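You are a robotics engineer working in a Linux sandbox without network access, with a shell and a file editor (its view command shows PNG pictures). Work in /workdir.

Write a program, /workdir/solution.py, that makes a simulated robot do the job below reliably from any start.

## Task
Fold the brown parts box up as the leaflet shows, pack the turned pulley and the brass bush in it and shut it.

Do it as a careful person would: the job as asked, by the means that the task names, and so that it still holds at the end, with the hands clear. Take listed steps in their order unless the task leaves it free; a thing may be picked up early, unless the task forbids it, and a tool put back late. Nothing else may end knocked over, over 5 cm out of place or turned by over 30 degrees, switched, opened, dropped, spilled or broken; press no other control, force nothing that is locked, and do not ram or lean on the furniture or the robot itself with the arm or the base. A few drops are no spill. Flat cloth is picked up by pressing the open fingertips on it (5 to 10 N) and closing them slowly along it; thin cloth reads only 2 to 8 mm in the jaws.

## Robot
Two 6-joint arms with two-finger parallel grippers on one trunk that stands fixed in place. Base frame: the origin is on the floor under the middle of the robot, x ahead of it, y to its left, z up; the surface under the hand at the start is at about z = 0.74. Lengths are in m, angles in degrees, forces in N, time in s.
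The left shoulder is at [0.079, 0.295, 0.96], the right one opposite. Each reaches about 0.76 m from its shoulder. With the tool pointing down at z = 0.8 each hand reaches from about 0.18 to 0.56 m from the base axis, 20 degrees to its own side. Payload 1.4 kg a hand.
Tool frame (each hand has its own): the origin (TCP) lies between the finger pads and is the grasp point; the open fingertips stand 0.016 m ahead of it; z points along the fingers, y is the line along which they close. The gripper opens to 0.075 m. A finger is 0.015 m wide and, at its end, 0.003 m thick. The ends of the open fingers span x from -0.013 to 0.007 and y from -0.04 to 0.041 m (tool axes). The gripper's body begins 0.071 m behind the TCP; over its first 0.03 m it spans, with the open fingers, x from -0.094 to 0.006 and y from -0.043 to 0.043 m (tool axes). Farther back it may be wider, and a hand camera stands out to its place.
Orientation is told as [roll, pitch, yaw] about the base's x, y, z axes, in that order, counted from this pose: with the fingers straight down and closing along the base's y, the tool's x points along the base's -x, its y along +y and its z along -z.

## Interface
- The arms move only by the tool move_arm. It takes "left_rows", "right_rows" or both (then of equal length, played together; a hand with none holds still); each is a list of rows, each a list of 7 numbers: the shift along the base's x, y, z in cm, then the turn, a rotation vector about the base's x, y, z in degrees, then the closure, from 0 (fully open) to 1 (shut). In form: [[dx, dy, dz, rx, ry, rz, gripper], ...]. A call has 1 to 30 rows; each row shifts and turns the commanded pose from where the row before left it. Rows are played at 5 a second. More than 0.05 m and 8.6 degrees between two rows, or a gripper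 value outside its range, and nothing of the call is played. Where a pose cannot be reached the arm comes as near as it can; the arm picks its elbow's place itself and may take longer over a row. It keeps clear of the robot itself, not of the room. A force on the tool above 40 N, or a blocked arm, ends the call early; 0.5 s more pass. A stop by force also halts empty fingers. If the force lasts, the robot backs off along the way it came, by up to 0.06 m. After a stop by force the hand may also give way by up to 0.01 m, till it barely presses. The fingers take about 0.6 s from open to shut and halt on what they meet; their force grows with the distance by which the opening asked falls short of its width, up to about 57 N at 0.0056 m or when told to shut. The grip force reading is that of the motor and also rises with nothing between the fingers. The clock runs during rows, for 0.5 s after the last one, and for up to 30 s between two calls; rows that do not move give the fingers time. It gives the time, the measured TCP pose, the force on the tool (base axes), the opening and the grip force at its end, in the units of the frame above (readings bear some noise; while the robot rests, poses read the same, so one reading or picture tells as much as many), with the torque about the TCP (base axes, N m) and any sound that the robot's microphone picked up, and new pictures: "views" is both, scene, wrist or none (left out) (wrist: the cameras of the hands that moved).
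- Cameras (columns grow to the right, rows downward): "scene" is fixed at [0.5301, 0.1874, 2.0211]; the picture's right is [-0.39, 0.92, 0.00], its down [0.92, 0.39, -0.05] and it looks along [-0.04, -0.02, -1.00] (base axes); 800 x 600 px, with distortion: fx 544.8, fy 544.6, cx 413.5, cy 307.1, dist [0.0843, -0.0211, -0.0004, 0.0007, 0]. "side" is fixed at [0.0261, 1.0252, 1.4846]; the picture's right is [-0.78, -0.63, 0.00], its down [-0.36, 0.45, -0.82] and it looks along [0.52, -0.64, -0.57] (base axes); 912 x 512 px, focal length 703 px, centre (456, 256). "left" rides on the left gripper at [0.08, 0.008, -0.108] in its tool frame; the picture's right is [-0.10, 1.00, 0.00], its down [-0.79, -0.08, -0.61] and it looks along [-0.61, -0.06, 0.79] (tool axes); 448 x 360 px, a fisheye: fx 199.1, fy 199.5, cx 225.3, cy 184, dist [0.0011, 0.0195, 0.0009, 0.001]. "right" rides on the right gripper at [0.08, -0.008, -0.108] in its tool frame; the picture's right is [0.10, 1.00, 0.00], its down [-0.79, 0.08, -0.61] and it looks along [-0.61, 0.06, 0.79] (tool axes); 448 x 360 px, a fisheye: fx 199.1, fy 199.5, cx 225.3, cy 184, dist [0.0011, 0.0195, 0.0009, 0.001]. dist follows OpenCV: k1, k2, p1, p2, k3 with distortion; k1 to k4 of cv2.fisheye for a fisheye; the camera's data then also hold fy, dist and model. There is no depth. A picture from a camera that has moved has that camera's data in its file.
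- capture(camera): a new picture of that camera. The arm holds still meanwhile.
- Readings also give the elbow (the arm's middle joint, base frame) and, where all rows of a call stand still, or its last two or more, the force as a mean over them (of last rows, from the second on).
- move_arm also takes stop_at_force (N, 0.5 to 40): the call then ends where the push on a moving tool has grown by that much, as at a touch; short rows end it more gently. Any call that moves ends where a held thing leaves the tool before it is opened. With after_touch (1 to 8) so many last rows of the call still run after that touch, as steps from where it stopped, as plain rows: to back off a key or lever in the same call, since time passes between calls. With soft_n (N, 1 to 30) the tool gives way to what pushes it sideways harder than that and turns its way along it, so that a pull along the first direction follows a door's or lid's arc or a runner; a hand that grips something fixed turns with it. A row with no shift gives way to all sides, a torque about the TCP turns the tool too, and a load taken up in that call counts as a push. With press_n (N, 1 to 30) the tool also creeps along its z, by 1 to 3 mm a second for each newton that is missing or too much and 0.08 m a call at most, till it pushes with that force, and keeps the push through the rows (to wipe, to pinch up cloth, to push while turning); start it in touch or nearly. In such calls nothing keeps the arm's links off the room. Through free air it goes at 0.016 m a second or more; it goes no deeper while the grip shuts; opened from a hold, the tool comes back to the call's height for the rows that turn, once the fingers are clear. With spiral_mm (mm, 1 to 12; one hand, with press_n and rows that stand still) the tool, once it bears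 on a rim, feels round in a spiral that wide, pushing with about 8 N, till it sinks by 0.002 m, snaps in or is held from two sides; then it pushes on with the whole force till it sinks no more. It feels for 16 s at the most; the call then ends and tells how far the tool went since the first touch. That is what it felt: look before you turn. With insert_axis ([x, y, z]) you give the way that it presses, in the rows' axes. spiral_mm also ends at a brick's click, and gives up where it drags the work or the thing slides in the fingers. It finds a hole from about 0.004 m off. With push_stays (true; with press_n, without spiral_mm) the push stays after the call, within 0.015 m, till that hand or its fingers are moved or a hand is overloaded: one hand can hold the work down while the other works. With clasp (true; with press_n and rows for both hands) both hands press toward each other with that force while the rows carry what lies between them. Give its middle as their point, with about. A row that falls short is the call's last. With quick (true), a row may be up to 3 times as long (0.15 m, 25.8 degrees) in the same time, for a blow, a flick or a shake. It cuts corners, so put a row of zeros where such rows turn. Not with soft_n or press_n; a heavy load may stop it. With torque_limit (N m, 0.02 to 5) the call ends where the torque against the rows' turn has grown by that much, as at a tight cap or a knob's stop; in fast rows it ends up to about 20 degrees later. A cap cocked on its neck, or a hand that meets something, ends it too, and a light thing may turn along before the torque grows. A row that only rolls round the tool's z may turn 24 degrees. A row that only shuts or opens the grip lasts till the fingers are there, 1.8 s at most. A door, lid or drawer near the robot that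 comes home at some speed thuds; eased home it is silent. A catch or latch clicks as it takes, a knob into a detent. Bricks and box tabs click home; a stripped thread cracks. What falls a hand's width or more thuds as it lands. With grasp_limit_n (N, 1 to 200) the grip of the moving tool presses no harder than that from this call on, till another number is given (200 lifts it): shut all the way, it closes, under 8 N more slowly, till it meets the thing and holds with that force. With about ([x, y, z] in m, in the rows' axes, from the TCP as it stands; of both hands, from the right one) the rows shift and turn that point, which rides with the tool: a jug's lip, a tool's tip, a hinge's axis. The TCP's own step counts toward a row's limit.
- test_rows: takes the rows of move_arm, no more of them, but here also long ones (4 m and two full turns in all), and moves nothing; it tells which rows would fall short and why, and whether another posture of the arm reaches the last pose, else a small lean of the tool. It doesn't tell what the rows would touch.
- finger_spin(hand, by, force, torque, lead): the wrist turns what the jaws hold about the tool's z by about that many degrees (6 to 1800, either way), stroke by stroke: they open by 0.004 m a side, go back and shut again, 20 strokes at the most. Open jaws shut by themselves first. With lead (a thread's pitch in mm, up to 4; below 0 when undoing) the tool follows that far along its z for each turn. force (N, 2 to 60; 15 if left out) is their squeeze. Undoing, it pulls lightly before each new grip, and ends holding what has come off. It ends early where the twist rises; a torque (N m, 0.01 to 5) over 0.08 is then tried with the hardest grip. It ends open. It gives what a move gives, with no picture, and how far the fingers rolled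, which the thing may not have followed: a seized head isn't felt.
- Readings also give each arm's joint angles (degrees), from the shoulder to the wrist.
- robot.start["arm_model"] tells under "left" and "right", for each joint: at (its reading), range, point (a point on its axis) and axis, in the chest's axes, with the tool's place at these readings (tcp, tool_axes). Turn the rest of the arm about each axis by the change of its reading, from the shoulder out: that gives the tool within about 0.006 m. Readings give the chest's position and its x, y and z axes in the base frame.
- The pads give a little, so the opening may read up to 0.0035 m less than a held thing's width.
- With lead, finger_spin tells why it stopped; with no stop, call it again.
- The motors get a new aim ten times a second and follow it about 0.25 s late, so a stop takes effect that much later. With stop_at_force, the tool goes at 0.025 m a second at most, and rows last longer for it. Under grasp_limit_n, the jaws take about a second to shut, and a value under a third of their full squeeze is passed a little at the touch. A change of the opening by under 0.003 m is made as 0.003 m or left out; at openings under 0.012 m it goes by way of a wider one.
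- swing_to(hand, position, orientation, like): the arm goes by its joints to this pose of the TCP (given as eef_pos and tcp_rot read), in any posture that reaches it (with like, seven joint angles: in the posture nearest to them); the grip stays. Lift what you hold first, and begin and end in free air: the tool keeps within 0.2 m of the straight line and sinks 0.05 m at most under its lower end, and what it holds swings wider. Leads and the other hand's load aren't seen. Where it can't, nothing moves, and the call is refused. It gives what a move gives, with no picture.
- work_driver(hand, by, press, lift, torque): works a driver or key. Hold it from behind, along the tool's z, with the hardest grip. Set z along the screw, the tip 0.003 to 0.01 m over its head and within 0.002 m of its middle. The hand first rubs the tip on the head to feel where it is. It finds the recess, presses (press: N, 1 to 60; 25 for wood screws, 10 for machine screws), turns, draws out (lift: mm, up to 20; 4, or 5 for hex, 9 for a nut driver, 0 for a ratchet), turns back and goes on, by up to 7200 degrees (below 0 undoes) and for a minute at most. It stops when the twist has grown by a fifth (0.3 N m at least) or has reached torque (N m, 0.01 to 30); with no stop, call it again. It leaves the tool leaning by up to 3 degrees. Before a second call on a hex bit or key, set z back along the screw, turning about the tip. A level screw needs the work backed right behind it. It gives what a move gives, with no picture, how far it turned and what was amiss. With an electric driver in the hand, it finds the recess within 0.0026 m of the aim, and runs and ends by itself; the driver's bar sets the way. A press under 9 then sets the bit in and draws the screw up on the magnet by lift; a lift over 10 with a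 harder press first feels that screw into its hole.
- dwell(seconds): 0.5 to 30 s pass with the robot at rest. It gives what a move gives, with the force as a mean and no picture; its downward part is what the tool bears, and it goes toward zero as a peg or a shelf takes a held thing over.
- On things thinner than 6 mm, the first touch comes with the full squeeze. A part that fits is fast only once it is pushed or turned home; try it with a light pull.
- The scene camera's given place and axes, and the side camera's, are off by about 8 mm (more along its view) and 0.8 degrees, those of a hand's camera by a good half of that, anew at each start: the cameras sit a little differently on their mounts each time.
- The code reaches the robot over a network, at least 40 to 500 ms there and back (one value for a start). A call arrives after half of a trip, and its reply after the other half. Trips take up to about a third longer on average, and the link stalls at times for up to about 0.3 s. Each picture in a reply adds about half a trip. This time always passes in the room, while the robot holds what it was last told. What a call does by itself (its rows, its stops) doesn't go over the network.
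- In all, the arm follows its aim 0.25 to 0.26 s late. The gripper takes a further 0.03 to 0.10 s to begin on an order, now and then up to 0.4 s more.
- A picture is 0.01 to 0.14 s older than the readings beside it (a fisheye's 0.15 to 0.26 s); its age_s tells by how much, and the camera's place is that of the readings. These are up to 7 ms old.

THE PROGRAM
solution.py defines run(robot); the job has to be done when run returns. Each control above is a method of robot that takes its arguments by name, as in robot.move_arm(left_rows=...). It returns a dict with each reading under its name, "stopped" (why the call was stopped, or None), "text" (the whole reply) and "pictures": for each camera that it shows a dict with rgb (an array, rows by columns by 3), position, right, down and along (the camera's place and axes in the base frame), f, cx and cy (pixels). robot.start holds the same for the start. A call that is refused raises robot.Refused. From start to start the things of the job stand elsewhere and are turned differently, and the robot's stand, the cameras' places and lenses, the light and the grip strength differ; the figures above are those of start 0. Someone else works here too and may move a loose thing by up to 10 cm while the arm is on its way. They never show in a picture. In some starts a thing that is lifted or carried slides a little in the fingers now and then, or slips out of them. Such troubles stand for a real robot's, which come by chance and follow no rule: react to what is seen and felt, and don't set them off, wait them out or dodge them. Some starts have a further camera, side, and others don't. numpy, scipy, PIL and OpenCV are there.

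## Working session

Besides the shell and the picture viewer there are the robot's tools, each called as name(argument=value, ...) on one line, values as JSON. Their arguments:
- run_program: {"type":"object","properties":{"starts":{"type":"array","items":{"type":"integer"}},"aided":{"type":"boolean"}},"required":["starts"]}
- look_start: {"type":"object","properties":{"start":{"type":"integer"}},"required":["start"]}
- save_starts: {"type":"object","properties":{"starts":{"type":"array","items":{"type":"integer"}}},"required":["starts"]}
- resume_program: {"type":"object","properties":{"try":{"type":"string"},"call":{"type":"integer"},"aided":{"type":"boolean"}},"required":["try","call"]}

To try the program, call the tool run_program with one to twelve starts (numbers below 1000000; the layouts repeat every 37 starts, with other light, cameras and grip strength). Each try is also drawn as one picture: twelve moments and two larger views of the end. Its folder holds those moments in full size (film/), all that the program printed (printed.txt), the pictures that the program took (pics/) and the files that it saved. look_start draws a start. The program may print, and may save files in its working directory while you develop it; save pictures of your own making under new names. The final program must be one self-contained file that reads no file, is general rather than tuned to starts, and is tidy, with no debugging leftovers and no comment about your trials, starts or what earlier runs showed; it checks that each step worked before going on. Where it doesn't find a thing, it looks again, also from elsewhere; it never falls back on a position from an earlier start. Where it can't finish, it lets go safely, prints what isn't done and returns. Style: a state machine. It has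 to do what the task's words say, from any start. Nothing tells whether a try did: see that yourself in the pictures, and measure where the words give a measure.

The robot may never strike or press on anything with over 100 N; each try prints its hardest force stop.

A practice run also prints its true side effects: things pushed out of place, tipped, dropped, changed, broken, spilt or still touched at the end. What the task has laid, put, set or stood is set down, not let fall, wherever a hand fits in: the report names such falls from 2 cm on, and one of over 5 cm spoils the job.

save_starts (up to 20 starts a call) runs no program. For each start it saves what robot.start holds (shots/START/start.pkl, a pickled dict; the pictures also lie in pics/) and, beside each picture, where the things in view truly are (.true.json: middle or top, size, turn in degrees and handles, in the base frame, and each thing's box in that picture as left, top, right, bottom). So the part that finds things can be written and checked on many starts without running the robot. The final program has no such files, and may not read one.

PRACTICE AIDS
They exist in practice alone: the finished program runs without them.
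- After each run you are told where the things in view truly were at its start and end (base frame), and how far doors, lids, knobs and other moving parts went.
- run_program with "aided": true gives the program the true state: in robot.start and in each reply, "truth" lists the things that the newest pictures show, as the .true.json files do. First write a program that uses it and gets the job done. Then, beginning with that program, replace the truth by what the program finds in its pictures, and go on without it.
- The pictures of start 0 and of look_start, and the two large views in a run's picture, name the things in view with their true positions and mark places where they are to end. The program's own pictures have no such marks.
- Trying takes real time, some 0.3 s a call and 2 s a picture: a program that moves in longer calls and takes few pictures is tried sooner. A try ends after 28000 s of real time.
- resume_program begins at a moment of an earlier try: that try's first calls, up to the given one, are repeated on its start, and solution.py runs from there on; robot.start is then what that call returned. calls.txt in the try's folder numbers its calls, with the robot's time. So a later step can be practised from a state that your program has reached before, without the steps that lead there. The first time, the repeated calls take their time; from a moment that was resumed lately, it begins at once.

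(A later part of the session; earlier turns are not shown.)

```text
truly, at the start (base frame, m): brown parts box middle [0.434, 0.06, 0.741], turned -83.0 degrees; turned pulley middle [0.326, -0.145, 0.748], turned 96.0 degrees; brown parts box inside top [0.436, 0.06, 0.743], turned -83.0 degrees; brass bush middle [0.472, -0.188, 0.749], turned -28.0 degrees; brown parts box left front ear middle [0.332, 0.169, 0.741], turned to -0.0 degrees (shut 90.0, open 0.0); brown parts box left side middle [0.419, 0.18, 0.741], turned to -0.0 degrees (shut 90.0, open 0.0); leaflet middle [0.652, 0.522, 0.873], turned -108.0 degrees; brown parts box left back ear middle [0.506, 0.19, 0.741], turned to 0.0 degrees (shut 90.0, open 0.0)
truly, at the end (base frame, m): brown parts box middle [0.343, -0.066, 0.741], turned 0.0 degrees; turned pulley middle [0.305, -0.067, 0.751], turned 67.0 degrees; brown parts box inside top [0.342, -0.064, 0.743], turned 0.0 degrees; brass bush middle [0.369, -0.066, 0.752], turned -44.0 degrees; brown parts box left front ear middle [0.28, -0.125, 0.771], turned to 89.6 degrees (shut 90.0, open 0.0); brown parts box wall top middle [0.343, -0.124, 0.8], turned to 86.4 degrees (shut 90.0, open 0.0); brown parts box front wall middle [0.343, -0.128, 0.771], turned to 89.5 degrees (shut 90.0, open 0.0); brown parts box inner wall middle [0.343, -0.12, 0.771], turned to 92.8 degrees (shut 90.0, open 0.0); brown parts box lid flap middle [0.343, -0.116, 0.776], turned to 87.9 degrees (shut 90.0, open 0.0); brown parts box left side middle [0.251, -0.066, 0.771], turned to 89.3 degrees (shut 90.0, open 0.0); brown parts box left lid wing middle [0.259, -0.062, 0.779], turned to 98.4 degrees (shut 90.0, open 0.0); brown parts box right front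 ear middle [0.404, -0.124, 0.77], turned to 89.6 degrees (shut 90.0, open 0.0); brown parts box lid middle [0.342, -0.059, 0.8], turned to 91.8 degrees (shut 90.0, open 0.0); brown parts box left back ear middle [0.28, -0.008, 0.771], turned to 89.5 degrees (shut 90.0, open 0.0); brown parts box back wall middle [0.342, -0.003, 0.771], turned to 87.8 degrees (shut 90.0, open 0.0); brown parts box right back ear middle [0.404, -0.007, 0.77], turned to 89.5 degrees (shut 90.0, open 0.0)
truly, parts that move: brown parts box left front ear turns from 90 (shut) to 0 (open) degrees: -0 at the start, -46.3 to 139.7 on the way, 89.6 at the end; brown parts box left side turns from 90 (shut) to 0 (open) degrees: -0 at the start, -0 to 151.6 on the way, 89.3 at the end; brown parts box left back ear turns from 90 (shut) to 0 (open) degrees: 0 at the start, -46.2 to 148 on the way, 89.5 at the end; brown parts box inner wall turns from 90 (shut) to 0 (open) degrees: -0 at the start, -0 to 109.3 on the way, 92.8 at the end; brown parts box wall top turns from 90 (shut) to 0 (open) degrees: -0 at the start, -0 to 97.4 on the way, 86.4 at the end; brown parts box front wall turns from 90 (shut) to 0 (open) degrees: -0 at the start, -0.5 to 90.4 on the way, 89.5 at the end; brown parts box right front ear turns from 90 (shut) to 0 (open) degrees: -0 at the start, -32.2 to 138.8 on the way, 89.6 at the end; brown parts box back wall turns from 90 (shut) to 0 (open) degrees: -0 at the start, -2.7 to 90.4 on the way, 87.8 at the end
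The box is folded, packed and shut.

start 3793: the program ran to its end; ended at 1362 s after 630 calls; force stops 0; side effects: none; picture: runs/119_start3793/film.png
truly, at the start (base frame, m): brown parts box middle [0.299, 0.168, 0.741], turned -112.0 degrees; turned pulley middle [0.277, -0.172, 0.748], turned 87.0 degrees; brown parts box inside top [0.3, 0.168, 0.743], turned -112.0 degrees; brass bush middle [0.293, -0.033, 0.749], turned -104.0 degrees; brown parts box left side middle [0.343, 0.28, 0.741], turned to -0.0 degrees (shut 90.0, open 0.0); brown parts box right back ear middle [0.336, 0.024, 0.741], turned to 0.0 degrees (shut 90.0, open 0.0); brown parts box left front ear middle [0.262, 0.313, 0.741], turned to -0.0 degrees (shut 90.0, open 0.0); brown parts box right lid wing middle [0.425, 0.002, 0.741], turned to 0.0 degrees (shut 90.0, open 0.0); brown parts box front wall middle [0.214, 0.202, 0.741], turned to -0.0 degrees (shut 90.0, open 0.0); brown parts box left back ear middle [0.424, 0.248, 0.741], turned to 0.0 degrees (shut 90.0, open 0.0); brown parts box back wall middle [0.383, 0.135, 0.741], turned to -0.0 degrees (shut 90.0, open 0.0); brown parts box wall top middle [0.184, 0.214, 0.741], turned to -0.0 degrees (shut 90.0, open 0.0); brown parts box right side middle [0.254, 0.056, 0.741], turned to -0.0 degrees (shut 90.0, open 0.0); brown parts box inner wall middle [0.154, 0.225, 0.741], turned to -0.0 degrees (shut 90.0, open 0.0); brown parts box left lid wing middle [0.505, 0.203, 0.741], turned to 0.0 degrees (shut 90.0, open 0.0); brown parts box lid middle [0.462, 0.103, 0.741], turned to -0.0 degrees (shut 90.0, open 0.0)
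truly, at the end (base frame, m): brown parts box middle [0.36, -0.06, 0.741], turned -1.0 degrees; turned pulley middle [0.319, -0.06, 0.751], turned 29.0 degrees; brown parts box inside top [0.36, -0.058, 0.743], turned -1.0 degrees; brass bush middle [0.387, -0.059, 0.752], turned 178.0 degrees; brown parts box left front ear middle [0.297, -0.117, 0.771], turned to 89.6 degrees (shut 90.0, open 0.0); brown parts box wall top middle [0.359, -0.118, 0.8], turned to 80.4 degrees (shut 90.0, open 0.0); brown parts box front wall middle [0.359, -0.122, 0.771], turned to 89.6 degrees (shut 90.0, open 0.0); brown parts box inner wall middle [0.359, -0.114, 0.772], turned to 98.8 degrees (shut 90.0, open 0.0); brown parts box lid flap middle [0.359, -0.11, 0.776], turned to 88.1 degrees (shut 90.0, open 0.0); brown parts box left lid wing middle [0.277, -0.054, 0.779], turned to 99.9 degrees (shut 90.0, open 0.0); brown parts box left side middle [0.268, -0.058, 0.771], turned to 89.2 degrees (shut 90.0, open 0.0); brown parts box lid middle [0.36, -0.053, 0.8], turned to 91.7 degrees (shut 90.0, open 0.0); brown parts box left back ear middle [0.298, 0.0, 0.771], turned to 89.5 degrees (shut 90.0, open 0.0); brown parts box back wall middle [0.361, 0.003, 0.771], turned to 87.8 degrees (shut 90.0, open 0.0); brown parts box right back ear middle [0.423, -0.002, 0.771], turned to 89.5 degrees (shut 90.0, open 0.0); brown parts box right lid wing middle [0.444, -0.057, 0.779], turned to 98.1 degrees (shut 90.0, open 0.0)
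truly, parts that move: brown parts box left side turns from 90 (shut) to 0 (open) degrees: -0 at the start, -0 to 147.5 on the way, 89.2 at the end; brown parts box right back ear turns from 90 (shut) to 0 (open) degrees: 0 at the start, -30.5 to 146.8 on the way, 89.5 at the end; brown parts box left front ear turns from 90 (shut) to 0 (open) degrees: -0 at the start, -29.8 to 140.3 on the way, 89.6 at the end; brown parts box right lid wing turns from 90 (shut) to 0 (open) degrees: 0 at the start, -0.1 to 166.4 on the way, 98.1 at the end; brown parts box front wall turns from 90 (shut) to 0 (open) degrees: -0 at the start, -0.2 to 90.5 on the way, 89.6 at the end; brown parts box left back ear turns from 90 (shut) to 0 (open) degrees: 0 at the start, -29.7 to 147.6 on the way, 89.5 at the end; brown parts box back wall turns from 90 (shut) to 0 (open) degrees: -0 at the start, -0.8 to 90.4 on the way, 87.8 at the end; brown parts box wall top turns from 90 (shut) to 0 (open) degrees: -0 at the start, -0 to 97.4 on the way, 80.4 at the end
The box is folded, packed and shut.

start 3794: the program ran to its end; ended at 1420 s after 585 calls; force stops 0; side effects: none; picture: runs/119_start3794/film.png
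truly, at the start (base frame, m): brown parts box middle [0.438, 0.103, 0.741], turned -78.0 degrees; turned pulley middle [0.287, -0.131, 0.748], turned -157.0 degrees; brown parts box inside top [0.44, 0.103, 0.743], turned -78.0 degrees; brass bush middle [0.555, -0.19, 0.749], turned -3.0 degrees; brown parts box left front ear middle [0.327, 0.202, 0.741], turned to -0.0 degrees (shut 90.0, open 0.0); brown parts box left side middle [0.413, 0.221, 0.741], turned to -0.0 degrees (shut 90.0, open 0.0); brown parts box front wall middle [0.35, 0.083, 0.741], turned to -0.0 degrees (shut 90.0, open 0.0); brown parts box wall top middle [0.318, 0.077, 0.741], turned to -0.0 degrees (shut 90.0, open 0.0); brown parts box inner wall middle [0.287, 0.07, 0.741], turned to -0.0 degrees (shut 90.0, open 0.0); brown parts box left back ear middle [0.499, 0.239, 0.741], turned to 0.0 degrees (shut 90.0, open 0.0); brown parts box back wall middle [0.527, 0.122, 0.741], turned to -0.0 degrees (shut 90.0, open 0.0); brown parts box right front ear middle [0.378, -0.034, 0.741], turned to -0.0 degrees (shut 90.0, open 0.0); brown parts box right side middle [0.464, -0.015, 0.741], turned to -0.0 degrees (shut 90.0, open 0.0); brown parts box left lid wing middle [0.591, 0.246, 0.741], turned to 0.0 degrees (shut 90.0, open 0.0); brown parts box right back ear middle [0.55, 0.004, 0.741], turned to 0.0 degrees (shut 90.0, open 0.0); brown parts box lid middle [0.611, 0.14, 0.741], turned to -0.0 degrees (shut 90.0, open 0.0)
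truly, at the end (base frame, m): brown parts box middle [0.361, -0.063, 0.741], turned 0.0 degrees; turned pulley middle [0.323, -0.061, 0.751], turned 166.0 degrees; brown parts box inside top [0.361, -0.061, 0.743], turned 0.0 degrees; brass bush middle [0.388, -0.063, 0.752], turned -15.0 degrees; brown parts box left front ear middle [0.299, -0.121, 0.771], turned to 89.6 degrees (shut 90.0, open 0.0); brown parts box wall top middle [0.361, -0.122, 0.8], turned to 81.7 degrees (shut 90.0, open 0.0); brown parts box front wall middle [0.361, -0.125, 0.771], turned to 89.6 degrees (shut 90.0, open 0.0); brown parts box inner wall middle [0.361, -0.118, 0.772], turned to 97.5 degrees (shut 90.0, open 0.0); brown parts box lid flap middle [0.361, -0.113, 0.776], turned to 88.0 degrees (shut 90.0, open 0.0); brown parts box right front ear middle [0.423, -0.122, 0.771], turned to 89.6 degrees (shut 90.0, open 0.0); brown parts box left side middle [0.269, -0.063, 0.771], turned to 89.3 degrees (shut 90.0, open 0.0); brown parts box left lid wing middle [0.278, -0.059, 0.779], turned to 101.8 degrees (shut 90.0, open 0.0); brown parts box lid middle [0.361, -0.056, 0.8], turned to 91.8 degrees (shut 90.0, open 0.0); brown parts box left back ear middle [0.299, -0.004, 0.771], turned to 89.5 degrees (shut 90.0, open 0.0); brown parts box back wall middle [0.361, 0.0, 0.771], turned to 87.8 degrees (shut 90.0, open 0.0); brown parts box right back ear middle [0.424, -0.005, 0.771], turned to 89.5 degrees (shut 90.0, open 0.0)
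truly, parts that move: brown parts box left front ear turns from 90 (shut) to 0 (open) degrees: -0 at the start, -30.6 to 140.1 on the way, 89.6 at the end; brown parts box left side turns from 90 (shut) to 0 (open) degrees: -0 at the start, -0 to 147.7 on the way, 89.3 at the end; brown parts box front wall turns from 90 (shut) to 0 (open) degrees: -0 at the start, -0.5 to 90.9 on the way, 89.6 at the end; brown parts box wall top turns from 90 (shut) to 0 (open) degrees: -0 at the start, -0 to 97.4 on the way, 81.7 at the end; brown parts box inner wall turns from 90 (shut) to 0 (open) degrees: -0 at the start, -0 to 100.8 on the way, 97.5 at the end; brown parts box left back ear turns from 90 (shut) to 0 (open) degrees: 0 at the start, -30.6 to 147.7 on the way, 89.5 at the end; brown parts box back wall turns from 90 (shut) to 0 (open) degrees: -0 at the start, -0.9 to 90.4 on the way, 87.8 at the end; brown parts box right front ear turns from 90 (shut) to 0 (open) degrees: -0 at the start, -27.9 to 139.4 on the way, 89.6 at the end
The box is folded, packed and shut.

start 3796: the program ran to its end; ended at 1353 s after 644 calls; force stops 0; side effects: none; picture: runs/119_start3796/film.png
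truly, at the start (base frame, m): brown parts box middle [0.51, 0.127, 0.741], turned 21.0 degrees; turned pulley middle [0.388, -0.257, 0.748], turned 71.0 degrees; brown parts box inside top [0.51, 0.128, 0.743], turned 21.0 degrees; brass bush middle [0.432, -0.122, 0.749], turned -120.0 degrees; brown parts box lid flap middle [0.419, 0.367, 0.741], turned to -0.0 degrees (shut 90.0, open 0.0); brown parts box lid middle [0.448, 0.291, 0.741], turned to -0.0 degrees (shut 90.0, open 0.0); brown parts box left lid wing middle [0.346, 0.255, 0.741], turned to 0.0 degrees (shut 90.0, open 0.0); brown parts box right lid wing middle [0.547, 0.332, 0.741], turned to 0.0 degrees (shut 90.0, open 0.0); brown parts box back wall middle [0.478, 0.211, 0.741], turned to -0.0 degrees (shut 90.0, open 0.0); brown parts box left back ear middle [0.367, 0.166, 0.741], turned to 0.0 degrees (shut 90.0, open 0.0); leaflet middle [0.73, 0.467, 0.873], turned -94.0 degrees; brown parts box right back ear middle [0.592, 0.251, 0.741], turned to 0.0 degrees (shut 90.0, open 0.0)
truly, at the end (base frame, m): brown parts box middle [0.364, -0.057, 0.741], turned 0.0 degrees; turned pulley middle [0.324, -0.055, 0.751], turned 65.0 degrees; brown parts box inside top [0.364, -0.055, 0.743], turned 0.0 degrees; brown parts box left front ear middle [0.302, -0.115, 0.771], turned to 89.6 degrees (shut 90.0, open 0.0); brown parts box wall top middle [0.364, -0.115, 0.8], turned to 80.6 degrees (shut 90.0, open 0.0); brown parts box front wall middle [0.364, -0.118, 0.771], turned to 89.6 degrees (shut 90.0, open 0.0); brown parts box inner wall middle [0.364, -0.111, 0.772], turned to 98.6 degrees (shut 90.0, open 0.0); brown parts box lid flap middle [0.364, -0.107, 0.776], turned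 to 88.2 degrees (shut 90.0, open 0.0); brown parts box right front ear middle [0.426, -0.115, 0.77], turned to 89.6 degrees (shut 90.0, open 0.0); brown parts box left side middle [0.272, -0.057, 0.771], turned to 89.2 degrees (shut 90.0, open 0.0); brown parts box left lid wing middle [0.281, -0.053, 0.78], turned to 100.2 degrees (shut 90.0, open 0.0); brown parts box left back ear middle [0.301, 0.002, 0.771], turned to 89.5 degrees (shut 90.0, open 0.0); brown parts box lid middle [0.364, -0.049, 0.8], turned to 91.6 degrees (shut 90.0, open 0.0); brown parts box back wall middle [0.364, 0.006, 0.771], turned to 87.8 degrees (shut 90.0, open 0.0); brown parts box right back ear middle [0.426, 0.002, 0.77], turned to 89.5 degrees (shut 90.0, open 0.0); brown parts box right lid wing middle [0.447, -0.052, 0.78], turned to 100.8 degrees (shut 90.0, open 0.0)
truly, parts that move: brown parts box lid flap turns from 90 (shut) to 0 (open) degrees: -0 at the start, -0 to 110.4 on the way, 88.2 at the end; brown parts box lid turns from 90 (shut) to 0 (open) degrees: -0 at the start, -0.2 to 91.6 on the way, 91.6 at the end; brown parts box left lid wing turns from 90 (shut) to 0 (open) degrees: 0 at the start, -0.1 to 170.2 on the way, 100.2 at the end; brown parts box right lid wing turns from 90 (shut) to 0 (open) degrees: 0 at the start, -0.1 to 170.7 on the way, 100.8 at the end; brown parts box back wall turns from 90 (shut) to 0 (open) degrees: -0 at the start, -0.7 to 90.4 on the way, 87.8 at the end; brown parts box left back ear turns from 90 (shut) to 0 (open) degrees: 0 at the start, -30 to 146.7 on the way, 89.5 at the end; brown parts box right back ear turns from 90 (shut) to 0 (open) degrees: 0 at the start, -27.9 to 147.6 on the way, 89.5 at the end; brown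 parts box left side turns from 90 (shut) to 0 (open) degrees: -0 at the start, -0 to 147.5 on the way, 89.2 at the end
The box is folded, packed and shut.

start 3798: the program ran to its end; ended at 1373 s after 640 calls; force stops 0; side effects: none; picture: runs/119_start3798/film.png
truly, at the start (base frame, m): brown parts box middle [0.299, 0.182, 0.741], turned -106.0 degrees; turned pulley middle [0.186, -0.029, 0.748], turned 41.0 degrees; brown parts box inside top [0.3, 0.181, 0.743], turned -106.0 degrees; brass bush middle [0.392, -0.062, 0.749], turned -30.0 degrees; brown parts box left back ear middle [0.415, 0.274, 0.741], turned to 0.0 degrees (shut 90.0, open 0.0); brown parts box left side middle [0.331, 0.298, 0.741], turned to -0.0 degrees (shut 90.0, open 0.0); brown parts box back wall middle [0.386, 0.157, 0.741], turned to -0.0 degrees (shut 90.0, open 0.0); brown parts box left lid wing middle [0.5, 0.237, 0.741], turned to 0.0 degrees (shut 90.0, open 0.0); brown parts box lid middle [0.468, 0.134, 0.741], turned to -0.0 degrees (shut 90.0, open 0.0); brown parts box left front ear middle [0.247, 0.321, 0.741], turned to -0.0 degrees (shut 90.0, open 0.0); brown parts box front wall middle [0.211, 0.206, 0.741], turned to -0.0 degrees (shut 90.0, open 0.0); brown parts box wall top middle [0.18, 0.215, 0.741], turned to -0.0 degrees (shut 90.0, open 0.0); brown parts box right back ear middle [0.351, 0.042, 0.741], turned to 0.0 degrees (shut 90.0, open 0.0); brown parts box right side middle [0.266, 0.065, 0.741], turned to -0.0 degrees (shut 90.0, open 0.0); brown parts box lid flap middle [0.546, 0.112, 0.741], turned to -0.0 degrees (shut 90.0, open 0.0); brown parts box right lid wing middle [0.442, 0.029, 0.741], turned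 to 0.0 degrees (shut 90.0, open 0.0)
truly, at the end (base frame, m): brown parts box middle [0.359, -0.077, 0.741], turned -3.0 degrees; brown parts box inside top [0.359, -0.075, 0.743], turned -3.0 degrees; brass bush middle [0.38, -0.076, 0.752], turned -76.0 degrees; brown parts box left front ear middle [0.294, -0.132, 0.771], turned to 89.6 degrees (shut 90.0, open 0.0); brown parts box wall top middle [0.356, -0.135, 0.8], turned to 80.5 degrees (shut 90.0, open 0.0); brown parts box front wall middle [0.356, -0.138, 0.771], turned to 89.6 degrees (shut 90.0, open 0.0); brown parts box inner wall middle [0.356, -0.131, 0.772], turned to 98.7 degrees (shut 90.0, open 0.0); brown parts box lid flap middle [0.357, -0.127, 0.774], turned to 87.2 degrees (shut 90.0, open 0.0); brown parts box left side middle [0.268, -0.072, 0.771], turned to 89.4 degrees (shut 90.0, open 0.0); brown parts box left lid wing middle [0.277, -0.068, 0.778], turned to 101.0 degrees (shut 90.0, open 0.0); brown parts box lid middle [0.36, -0.07, 0.799], turned to 92.7 degrees (shut 90.0, open 0.0); brown parts box left back ear middle [0.3, -0.015, 0.771], turned to 89.6 degrees (shut 90.0, open 0.0); brown parts box back wall middle [0.363, -0.014, 0.771], turned to 87.9 degrees (shut 90.0, open 0.0); brown parts box right back ear middle [0.425, -0.022, 0.771], turned to 89.5 degrees (shut 90.0, open 0.0); brown parts box right lid wing middle [0.443, -0.077, 0.778], turned to 99.6 degrees (shut 90.0, open 0.0); brown parts box right side middle [0.451, -0.082, 0.771], turned to 89.5 degrees (shut 90.0, open 0.0)
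truly, parts that move: brown parts box left back ear turns from 90 (shut) to 0 (open) degrees: 0 at the start, -25.5 to 148.2 on the way, 89.6 at the end; brown parts box left side turns from 90 (shut) to 0 (open) degrees: -0 at the start, -0 to 145.6 on the way, 89.4 at the end; brown parts box back wall turns from 90 (shut) to 0 (open) degrees: -0 at the start, -0.7 to 90.4 on the way, 87.9 at the end; brown parts box left lid wing turns from 90 (shut) to 0 (open) degrees: 0 at the start, 0 to 171.2 on the way, 101 at the end; brown parts box lid turns from 90 (shut) to 0 (open) degrees: -0 at the start, -0.1 to 92.7 on the way, 92.7 at the end; brown parts box left front ear turns from 90 (shut) to 0 (open) degrees: -0 at the start, -25.5 to 139.8 on the way, 89.6 at the end; brown parts box front wall turns from 90 (shut) to 0 (open) degrees: -0 at the start, -0.1 to 90.5 on the way, 89.6 at the end; brown parts box wall top turns from 90 (shut) to 0 (open) degrees: -0 at the start, -0 to 97.5 on the way, 80.5 at the end
clear: the part slipped out of the fingers
The box is folded, packed and shut.

start 3805: the program ran to its end; ended at 1440 s after 649 calls; force stops 0; side effects: none; picture: runs/119_start3805/film.png
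truly, at the start (base frame, m): brown parts box middle [0.417, 0.142, 0.741], turned 76.0 degrees; turned pulley middle [0.574, -0.065, 0.748], turned 175.0 degrees; brown parts box inside top [0.415, 0.143, 0.743], turned 76.0 degrees; brass bush middle [0.435, -0.119, 0.749], turned 172.0 degrees; brown parts box back wall middle [0.329, 0.164, 0.741], turned to -0.0 degrees (shut 90.0, open 0.0); brown parts box right back ear middle [0.36, 0.28, 0.741], turned to 0.0 degrees (shut 90.0, open 0.0); brown parts box right lid wing middle [0.268, 0.29, 0.741], turned to 0.0 degrees (shut 90.0, open 0.0); brown parts box lid middle [0.246, 0.184, 0.741], turned to -0.0 degrees (shut 90.0, open 0.0); brown parts box right side middle [0.445, 0.26, 0.741], turned to -0.0 degrees (shut 90.0, open 0.0); brown parts box lid flap middle [0.167, 0.203, 0.741], turned to -0.0 degrees (shut 90.0, open 0.0); brown parts box left lid wing middle [0.218, 0.08, 0.741], turned to 0.0 degrees (shut 90.0, open 0.0); brown parts box left back ear middle [0.303, 0.046, 0.741], turned to 0.0 degrees (shut 90.0, open 0.0); brown parts box right front ear middle [0.531, 0.239, 0.741], turned to -0.0 degrees (shut 90.0, open 0.0); brown parts box left side middle [0.389, 0.025, 0.741], turned to -0.0 degrees (shut 90.0, open 0.0); brown parts box front wall middle [0.505, 0.121, 0.741], turned to -0.0 degrees (shut 90.0, open 0.0); brown parts box wall top middle [0.537, 0.113, 0.741], turned to -0.0 degrees (shut 90.0, open 0.0)
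truly, at the end (base frame, m): brown parts box middle [0.351, -0.054, 0.741], turned 0.0 degrees; turned pulley middle [0.311, -0.053, 0.751], turned 151.0 degrees; brown parts box inside top [0.351, -0.053, 0.743], turned 0.0 degrees; brass bush middle [0.377, -0.052, 0.752], turned 147.0 degrees; brown parts box left front ear middle [0.288, -0.113, 0.771], turned to 89.6 degrees (shut 90.0, open 0.0); brown parts box wall top middle [0.351, -0.113, 0.8], turned to 87.8 degrees (shut 90.0, open 0.0); brown parts box front wall middle [0.351, -0.116, 0.771], turned to 89.5 degrees (shut 90.0, open 0.0); brown parts box inner wall middle [0.351, -0.109, 0.771], turned to 91.5 degrees (shut 90.0, open 0.0); brown parts box lid flap middle [0.351, -0.105, 0.775], turned to 87.8 degrees (shut 90.0, open 0.0); brown parts box right front ear middle [0.412, -0.113, 0.77], turned to 89.6 degrees (shut 90.0, open 0.0); brown parts box left side middle [0.259, -0.054, 0.771], turned to 89.6 degrees (shut 90.0, open 0.0); brown parts box left lid wing middle [0.267, -0.05, 0.779], turned to 100.2 degrees (shut 90.0, open 0.0); brown parts box left back ear middle [0.289, 0.004, 0.771], turned to 89.5 degrees (shut 90.0, open 0.0); brown parts box lid middle [0.351, -0.047, 0.8], turned to 92.0 degrees (shut 90.0, open 0.0); brown parts box back wall middle [0.351, 0.008, 0.771], turned to 87.8 degrees (shut 90.0, open 0.0); brown parts box right back ear middle [0.413, 0.004, 0.77], turned to 89.5 degrees (shut 90.0, open 0.0)
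truly, parts that move: brown parts box back wall turns from 90 (shut) to 0 (open) degrees: -0 at the start, -1.5 to 90.4 on the way, 87.8 at the end; brown parts box right back ear turns from 90 (shut) to 0 (open) degrees: 0 at the start, -29.7 to 147.4 on the way, 89.5 at the end; brown parts box right lid wing turns from 90 (shut) to 0 (open) degrees: 0 at the start, -0.1 to 168.5 on the way, 99.6 at the end; brown parts box lid turns from 90 (shut) to 0 (open) degrees: -0 at the start, -0.1 to 92 on the way, 92 at the end; brown parts box right side turns from 90 (shut) to 0 (open) degrees: -0 at the start, -0 to 147.5 on the way, 90.6 at the end; brown parts box lid flap turns from 90 (shut) to 0 (open) degrees: -0 at the start, -0 to 102.9 on the way, 87.8 at the end; brown parts box left lid wing turns from 90 (shut) to 0 (open) degrees: 0 at the start, -0.2 to 170.3 on the way, 100.2 at the end; brown parts box left back ear turns from 90 (shut) to 0 (open) degrees: 0 at the start, -38.6 to 148 on the way, 89.5 at the end
The box is folded, packed and shut.

start 3808: the program ran to its end; ended at 1295 s after 589 calls; force stops 0; side effects: pk box roll is still touched; pk box back is still touched; picture: runs/119_start3808/film.png
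truly, at the start (base frame, m): brown parts box middle [0.468, 0.214, 0.741], turned 114.0 degrees; turned pulley middle [0.583, -0.033, 0.748], turned -139.0 degrees; brown parts box inside top [0.467, 0.213, 0.743], turned 114.0 degrees; brass bush middle [0.368, -0.065, 0.749], turned -128.0 degrees; brown parts box right back ear middle [0.339, 0.287, 0.741], turned to 0.0 degrees (shut 90.0, open 0.0); brown parts box right side middle [0.418, 0.324, 0.741], turned to -0.0 degrees (shut 90.0, open 0.0); brown parts box back wall middle [0.386, 0.176, 0.741], turned to -0.0 degrees (shut 90.0, open 0.0); brown parts box right lid wing middle [0.261, 0.238, 0.741], turned to 0.0 degrees (shut 90.0, open 0.0); brown parts box lid middle [0.308, 0.141, 0.741], turned to -0.0 degrees (shut 90.0, open 0.0); brown parts box right front ear middle [0.498, 0.36, 0.741], turned to -0.0 degrees (shut 90.0, open 0.0); brown parts box front wall middle [0.551, 0.252, 0.741], turned to -0.0 degrees (shut 90.0, open 0.0); brown parts box wall top middle [0.58, 0.265, 0.741], turned to -0.0 degrees (shut 90.0, open 0.0); brown parts box lid flap middle [0.234, 0.108, 0.741], turned to -0.0 degrees (shut 90.0, open 0.0); brown parts box left back ear middle [0.438, 0.068, 0.741], turned to 0.0 degrees (shut 90.0, open 0.0); brown parts box left side middle [0.518, 0.104, 0.741], turned to -0.0 degrees (shut 90.0, open 0.0); brown parts box left lid wing middle [0.35, 0.042, 0.741], turned to 0.0 degrees (shut 90.0, open 0.0)
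truly, at the end (base frame, m): brown parts box middle [0.389, -0.001, 0.741], turned 19.0 degrees; turned pulley middle [0.576, -0.262, 0.748], turned -161.0 degrees; brown parts box inside top [0.389, 0.001, 0.743], turned 19.0 degrees; brass bush middle [0.516, -0.222, 0.749], turned -155.0 degrees; brown parts box wall top middle [0.408, -0.055, 0.799], turned to 90.0 degrees (shut 90.0, open 0.0); brown parts box back wall middle [0.359, 0.085, 0.741], turned to -0.0 degrees (shut 90.0, open 0.0); brown parts box inner wall middle [0.407, -0.052, 0.771], turned to 89.2 degrees (shut 90.0, open 0.0); brown parts box front wall middle [0.41, -0.059, 0.771], turned to 90.4 degrees (shut 90.0, open 0.0); brown parts box left back ear middle [0.311, 0.034, 0.771], turned to 87.9 degrees (shut 90.0, open 0.0); brown parts box right front ear middle [0.468, -0.035, 0.771], turned to 90.0 degrees (shut 90.0, open 0.0); brown parts box lid middle [0.331, 0.165, 0.742], turned to 0.2 degrees (shut 90.0, open 0.0); brown parts box left front ear middle [0.35, -0.077, 0.771], turned to 90.0 degrees (shut 90.0, open 0.0); brown parts box right back ear middle [0.429, 0.076, 0.771], turned to 87.1 degrees (shut 90.0, open 0.0); brown parts box left lid wing middle [0.228, 0.132, 0.742], turned to 0.4 degrees (shut 90.0, open 0.0); brown parts box right side middle [0.476, 0.029, 0.771], turned to 89.3 degrees (shut 90.0, open 0.0); brown parts box left side middle [0.303, -0.032, 0.771], turned to 89.3 degrees (shut 90.0, open 0.0)
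truly, parts that move: brown parts box right back ear turns from 90 (shut) to 0 (open) degrees: 0 at the start, -42.5 to 147.7 on the way, 87.1 at the end; brown parts box right side turns from 90 (shut) to 0 (open) degrees: -0 at the start, -0 to 150.7 on the way, 89.3 at the end; brown parts box back wall turns from 90 (shut) to 0 (open) degrees: -0 at the start, -0.8 to 2.4 on the way, -0 at the end; brown parts box right lid wing turns from 90 (shut) to 0 (open) degrees: 0 at the start, -0.1 to 0.5 on the way, 0.4 at the end; brown parts box lid turns from 90 (shut) to 0 (open) degrees: -0 at the start, -0.1 to 0.7 on the way, 0.2 at the end; brown parts box right front ear turns from 90 (shut) to 0 (open) degrees: -0 at the start, -42.5 to 139.5 on the way, 90 at the end; brown parts box front wall turns from 90 (shut) to 0 (open) degrees: -0 at the start, -0.9 to 90.6 on the way, 90.4 at the end; brown parts box wall top turns from 90 (shut) to 0 (open) degrees: -0 at the start, -0 to 97.3 on the way, 90 at the end
roll: the tabs have not clicked home
roll: the jaws have missed the rolled wall
roll: the jaws have missed the rolled wall
roll: the jaws have missed the rolled wall
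The box is folded, packed and shut.
```

```bash
cd /workdir; ls; cat w/cfg.py; echo; sed -n '/===== roll/,$p' runs/119_start3808/out.txt | head -120
```

```text
build
pics
runs
shots
solution.py
src
start0
w
TRACE='push_blank carry_box poke fold_over turn_ear pick set_down back_off raise_back_wall tuck seat_tabs'.split()
PEEK='poke turn_ear fold_over raise_back_wall set_down seat_tabs tuck'.split()
GO=('shut',); PEEKGO=('shut',)
CAM='scene'
MAXSET=4
def patch(dbg):
    import prog
    dbg.traced(prog.Job,'hold',after=lambda s,res,hand,pose,*a,**k: pose.at[2]>50 and dbg.log('HOLD',dbg.STATE['state'],pose.at,s.tip(hand)-pose.at,'op',s.arms[hand].opening),quiet=True)

 408  965.9 ===== roll
 410  967.8  locate v88 l OK  m189 c0.01 s0.00 [399.9 0.0 379.2] mv [-1.9 -1.9 -0.3] err [10.9 2.0 0.3]
 426  995.1  STOPPED stopped in row 1 (right hand): the held thing left the tool; the commanded pose is now the measured one
 429  999.4  STOPPED stopped in row 1 (right hand): the held thing left the tool; the commanded pose is now the measured one
 431 1001.9  STOPPED stopped in row 1 (right hand): the held thing left the tool; the commanded pose is now the measured one
 433 1006.0 seat_tabs
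 436 1011.6   STOPPED stopped in row 4 (right hand): the held thing left the tool; the commanded pose is now the measured one
 450 1032.7  TRUE seat_tabs   lfe90 rfe90 fw88 wt74 iw86
 450 1032.7 seat_tabs
 466 1062.1  TRUE seat_tabs [389.0 -1.0 19.3]  wt71 iw90
 466 1062.1 seat_tabs
 471 1070.4   STOPPED stopped in row 3 (right hand): the held thing left the tool; the commanded pose is now the measured one
 488 1101.5  TRUE seat_tabs   fw90 wt75 iw104
 493 1111.6 locate v89 r OK  m163 c0.01 s0.00 [400.6 0.4 379.6] mv [0.6 0.4 0.4] err [11.6 1.4 0.5] | fw90 wt82 iw98 | T fw90 wt76 iw103
 493 1111.6 SETBACK the tabs have not clicked home @ enter:1765 roll:1926
 494 1111.6 TRUE setback   
 494 1111.6 back_off
 501 1123.3 ===== roll
 503 1125.8 locate v90 r OK  m151 c0.01 s0.00 [400.5 0.2 379.5] mv [-0.0 -0.3 -0.1] err [11.5 1.2 0.4] | fw90 wt82 iw98 | T fw90 wt76 iw103
 505 1130.6  locate v91 l OK  m172 c0.01 s0.00 [399.9 0.5 379.6] mv [-0.6 0.3 0.1] err [10.9 1.5 0.5]
 509 1138.9 locate v92 r OK  m119 c0.01 s0.00 [401.4 1.8 379.9] mv [1.4 1.4 0.3] err [12.4 2.8 0.7]
 509 1138.9 seat_tabs
 510 1145.2   TEXT heard: click, click
 516 1154.4 SETBACK the jaws have missed the rolled wall @ enter:1765 roll:1922 <genexpr>:1922 seat_tabs:1951
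 517 1154.4 TRUE setback   wt88 iw92
 517 1154.4 back_off
 525 1170.4 ===== roll
 527 1172.9 locate v93 r OK  m146 c0.01 s0.00 [400.3 0.7 379.7] mv [-1.1 -1.2 -0.2] err [11.3 1.7 0.5] | fw90 wt82 iw98 | T fw90 wt88 iw91
 529 1177.7  locate v94 l OK  m171 c0.01 s0.00 [400.8 0.8 379.8] mv [0.5 0.1 0.1] err [11.8 1.8 0.5]
 533 1186.0 locate v95 r OK  m120 c0.01 s0.00 [401.4 1.4 379.9] mv [0.6 0.6 0.1] err [12.4 2.4 0.5]
 533 1186.0 seat_tabs
 540 1201.4 SETBACK the jaws have missed the rolled wall @ enter:1765 roll:1922 <genexpr>:1922 seat_tabs:1951
 541 1201.4 TRUE setback   wt89 iw90
 541 1201.4 back_off
 549 1217.4 ===== roll
 551 1220.0 locate v96 r OK  m149 c0.01 s0.00 [400.4 0.1 379.5] mv [-1.0 -1.4 -0.4] err [11.4 1.1 0.1] | fw90 wt82 iw98 | T fw90 wt89 iw90
 553 1224.9  locate v97 l OK  m165 c0.01 s0.00 [401.0 0.9 379.8] mv [0.5 0.8 0.4] err [12.0 1.9 0.5]
 557 1233.2 locate v98 r OK  m120 c0.01 s0.01 [401.3 1.8 379.9] mv [0.4 0.9 0.1] err [12.3 2.8 0.5]
 557 1233.2 seat_tabs
 564 1248.6 SETBACK the jaws have missed the rolled wall @ enter:1765 roll:1922 <genexpr>:1922 seat_tabs:1951
 565 1248.6 TRUE setback   
 565 1248.6 back_off
 573 1264.3 ===== roll
 575 1266.9 locate v99 r OK  m149 c0.01 s0.00 [400.4 -0.2 379.5] mv [-1.0 -2.0 -0.4] err [11.4 0.8 0.2] | fw90 wt82 iw98 | T fw90 wt90 iw90
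 577 1271.4  locate v100 l OK  m168 c0.01 s0.00 [400.8 0.7 379.9] mv [0.5 0.9 0.3] err [11.8 1.7 0.5]
 581 1279.6 locate v101 r OK  m116 c0.01 s0.00 [400.7 1.5 379.9] mv [-0.1 0.8 0.0] err [11.7 2.5 0.5]
 581 1279.6 seat_tabs
 588 1294.8 SETBACK the jaws have missed the rolled wall @ enter:1765 roll:1922 <genexpr>:1922 seat_tabs:1951
 589 1294.8 TRUE setback   
 589 1294.8 END setbacks {'roll': 5} real 1063 s cpu 89 s
```

```bash
cd /workdir; grep -n "def \|^class " src/j_job.py; grep -n "ROLL\|SEAT" src/*.py
```

```text
3:class Job(Hands):
17:    def __init__(self, robot):
22:    def run(self, state='survey'):
39:    def enter(self, state):
42:    def back_off(self):
65:    def survey(self):
67:        def lookout(arm, heading, radius):
83:    def study_blank(self, rounds):
97:    def calibrate(self):
103:    def clear(self):
117:    def place(self):
126:    def sides(self):
135:    def ears(self):
145:    def front_angles(self):
150:    def look_at_front(self):
156:    def front_wall(self):
187:    def roll(self):
205:    def roll_inner_wall(self):
207:        def follows(poses):
220:    def seat_tabs(self):
233:    def press_down(self, forces):
242:    def wings(self):
251:    def flap(self):
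257:    def look_at_lid(self):
264:    def hold_wall_top(self):
274:    def lift_lid(self):
289:    def raise_back_wall(self):
300:    def back_wall(self):
315:    def pack(self):
335:    def check_lid(self):
344:    def shut(self):
380:    def tuck(self):
400:    def press(self):
408:    def reopen(self):
423:def run(robot):
src/f_poses.py:115:ROLL_HOLDER = pressing(-25, 100, pointing(0, 15, -Y))
src/f_poses.py:139:ROLL_UP = [roll(*row) for row in (
src/f_poses.py:141:ROLL_OVER = [roll(88, 112, 28), roll(90, 72, 38)._replace(force=3 * Y), roll(90, 100, 30), roll(90, 112, 28),
src/f_poses.py:143:ROLL_DOWN = [roll(90, 152, 14), roll(90, 162, 9), roll(90, 170, 5)]
src/g_plan.py:6:ROLLED = {'front wall': 90, 'wall top': 82, 'inner wall': 98}
src/g_plan.py:25:             + both('right', ROLL_HOLDER, [ROLL_UP[0], ROLL_OVER[4], astride(9, 0)])
src/g_plan.py:26:             + [{'left': shifted(ROLL_HOLDER, -35, 0, 0)}])
src/g_plan.py:35:            'wings': Station(vec(285, 0, -90), folding(WINGS), WALLED | ROLLED),
src/g_plan.py:36:            'lid': Station(vec(355, -65, 0), lid, WALLED | ROLLED, (-60, -40, -20, 0))}
src/j_job.py:147:        wall, top, inner = (self.box.angles[name] for name in ROLLED)
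src/j_job.py:151:        guesses = [dict(zip(ROLLED, (wall, min(bend, 45), max(bend - 45, 0))))
src/j_job.py:153:        self.look('right', guesses + [ROLLED], vec(-70, -110, 150))
src/j_job.py:192:        self.hold('left', ROLL_HOLDER)
src/j_job.py:202:        self.box.angles.update(ROLLED)
src/j_job.py:215:        if not (follows(ROLL_UP) and any(follows(ROLL_OVER) for _ in range(3)) and follows(ROLL_DOWN)):
src/j_job.py:218:        self.box.angles.update(ROLLED)
```

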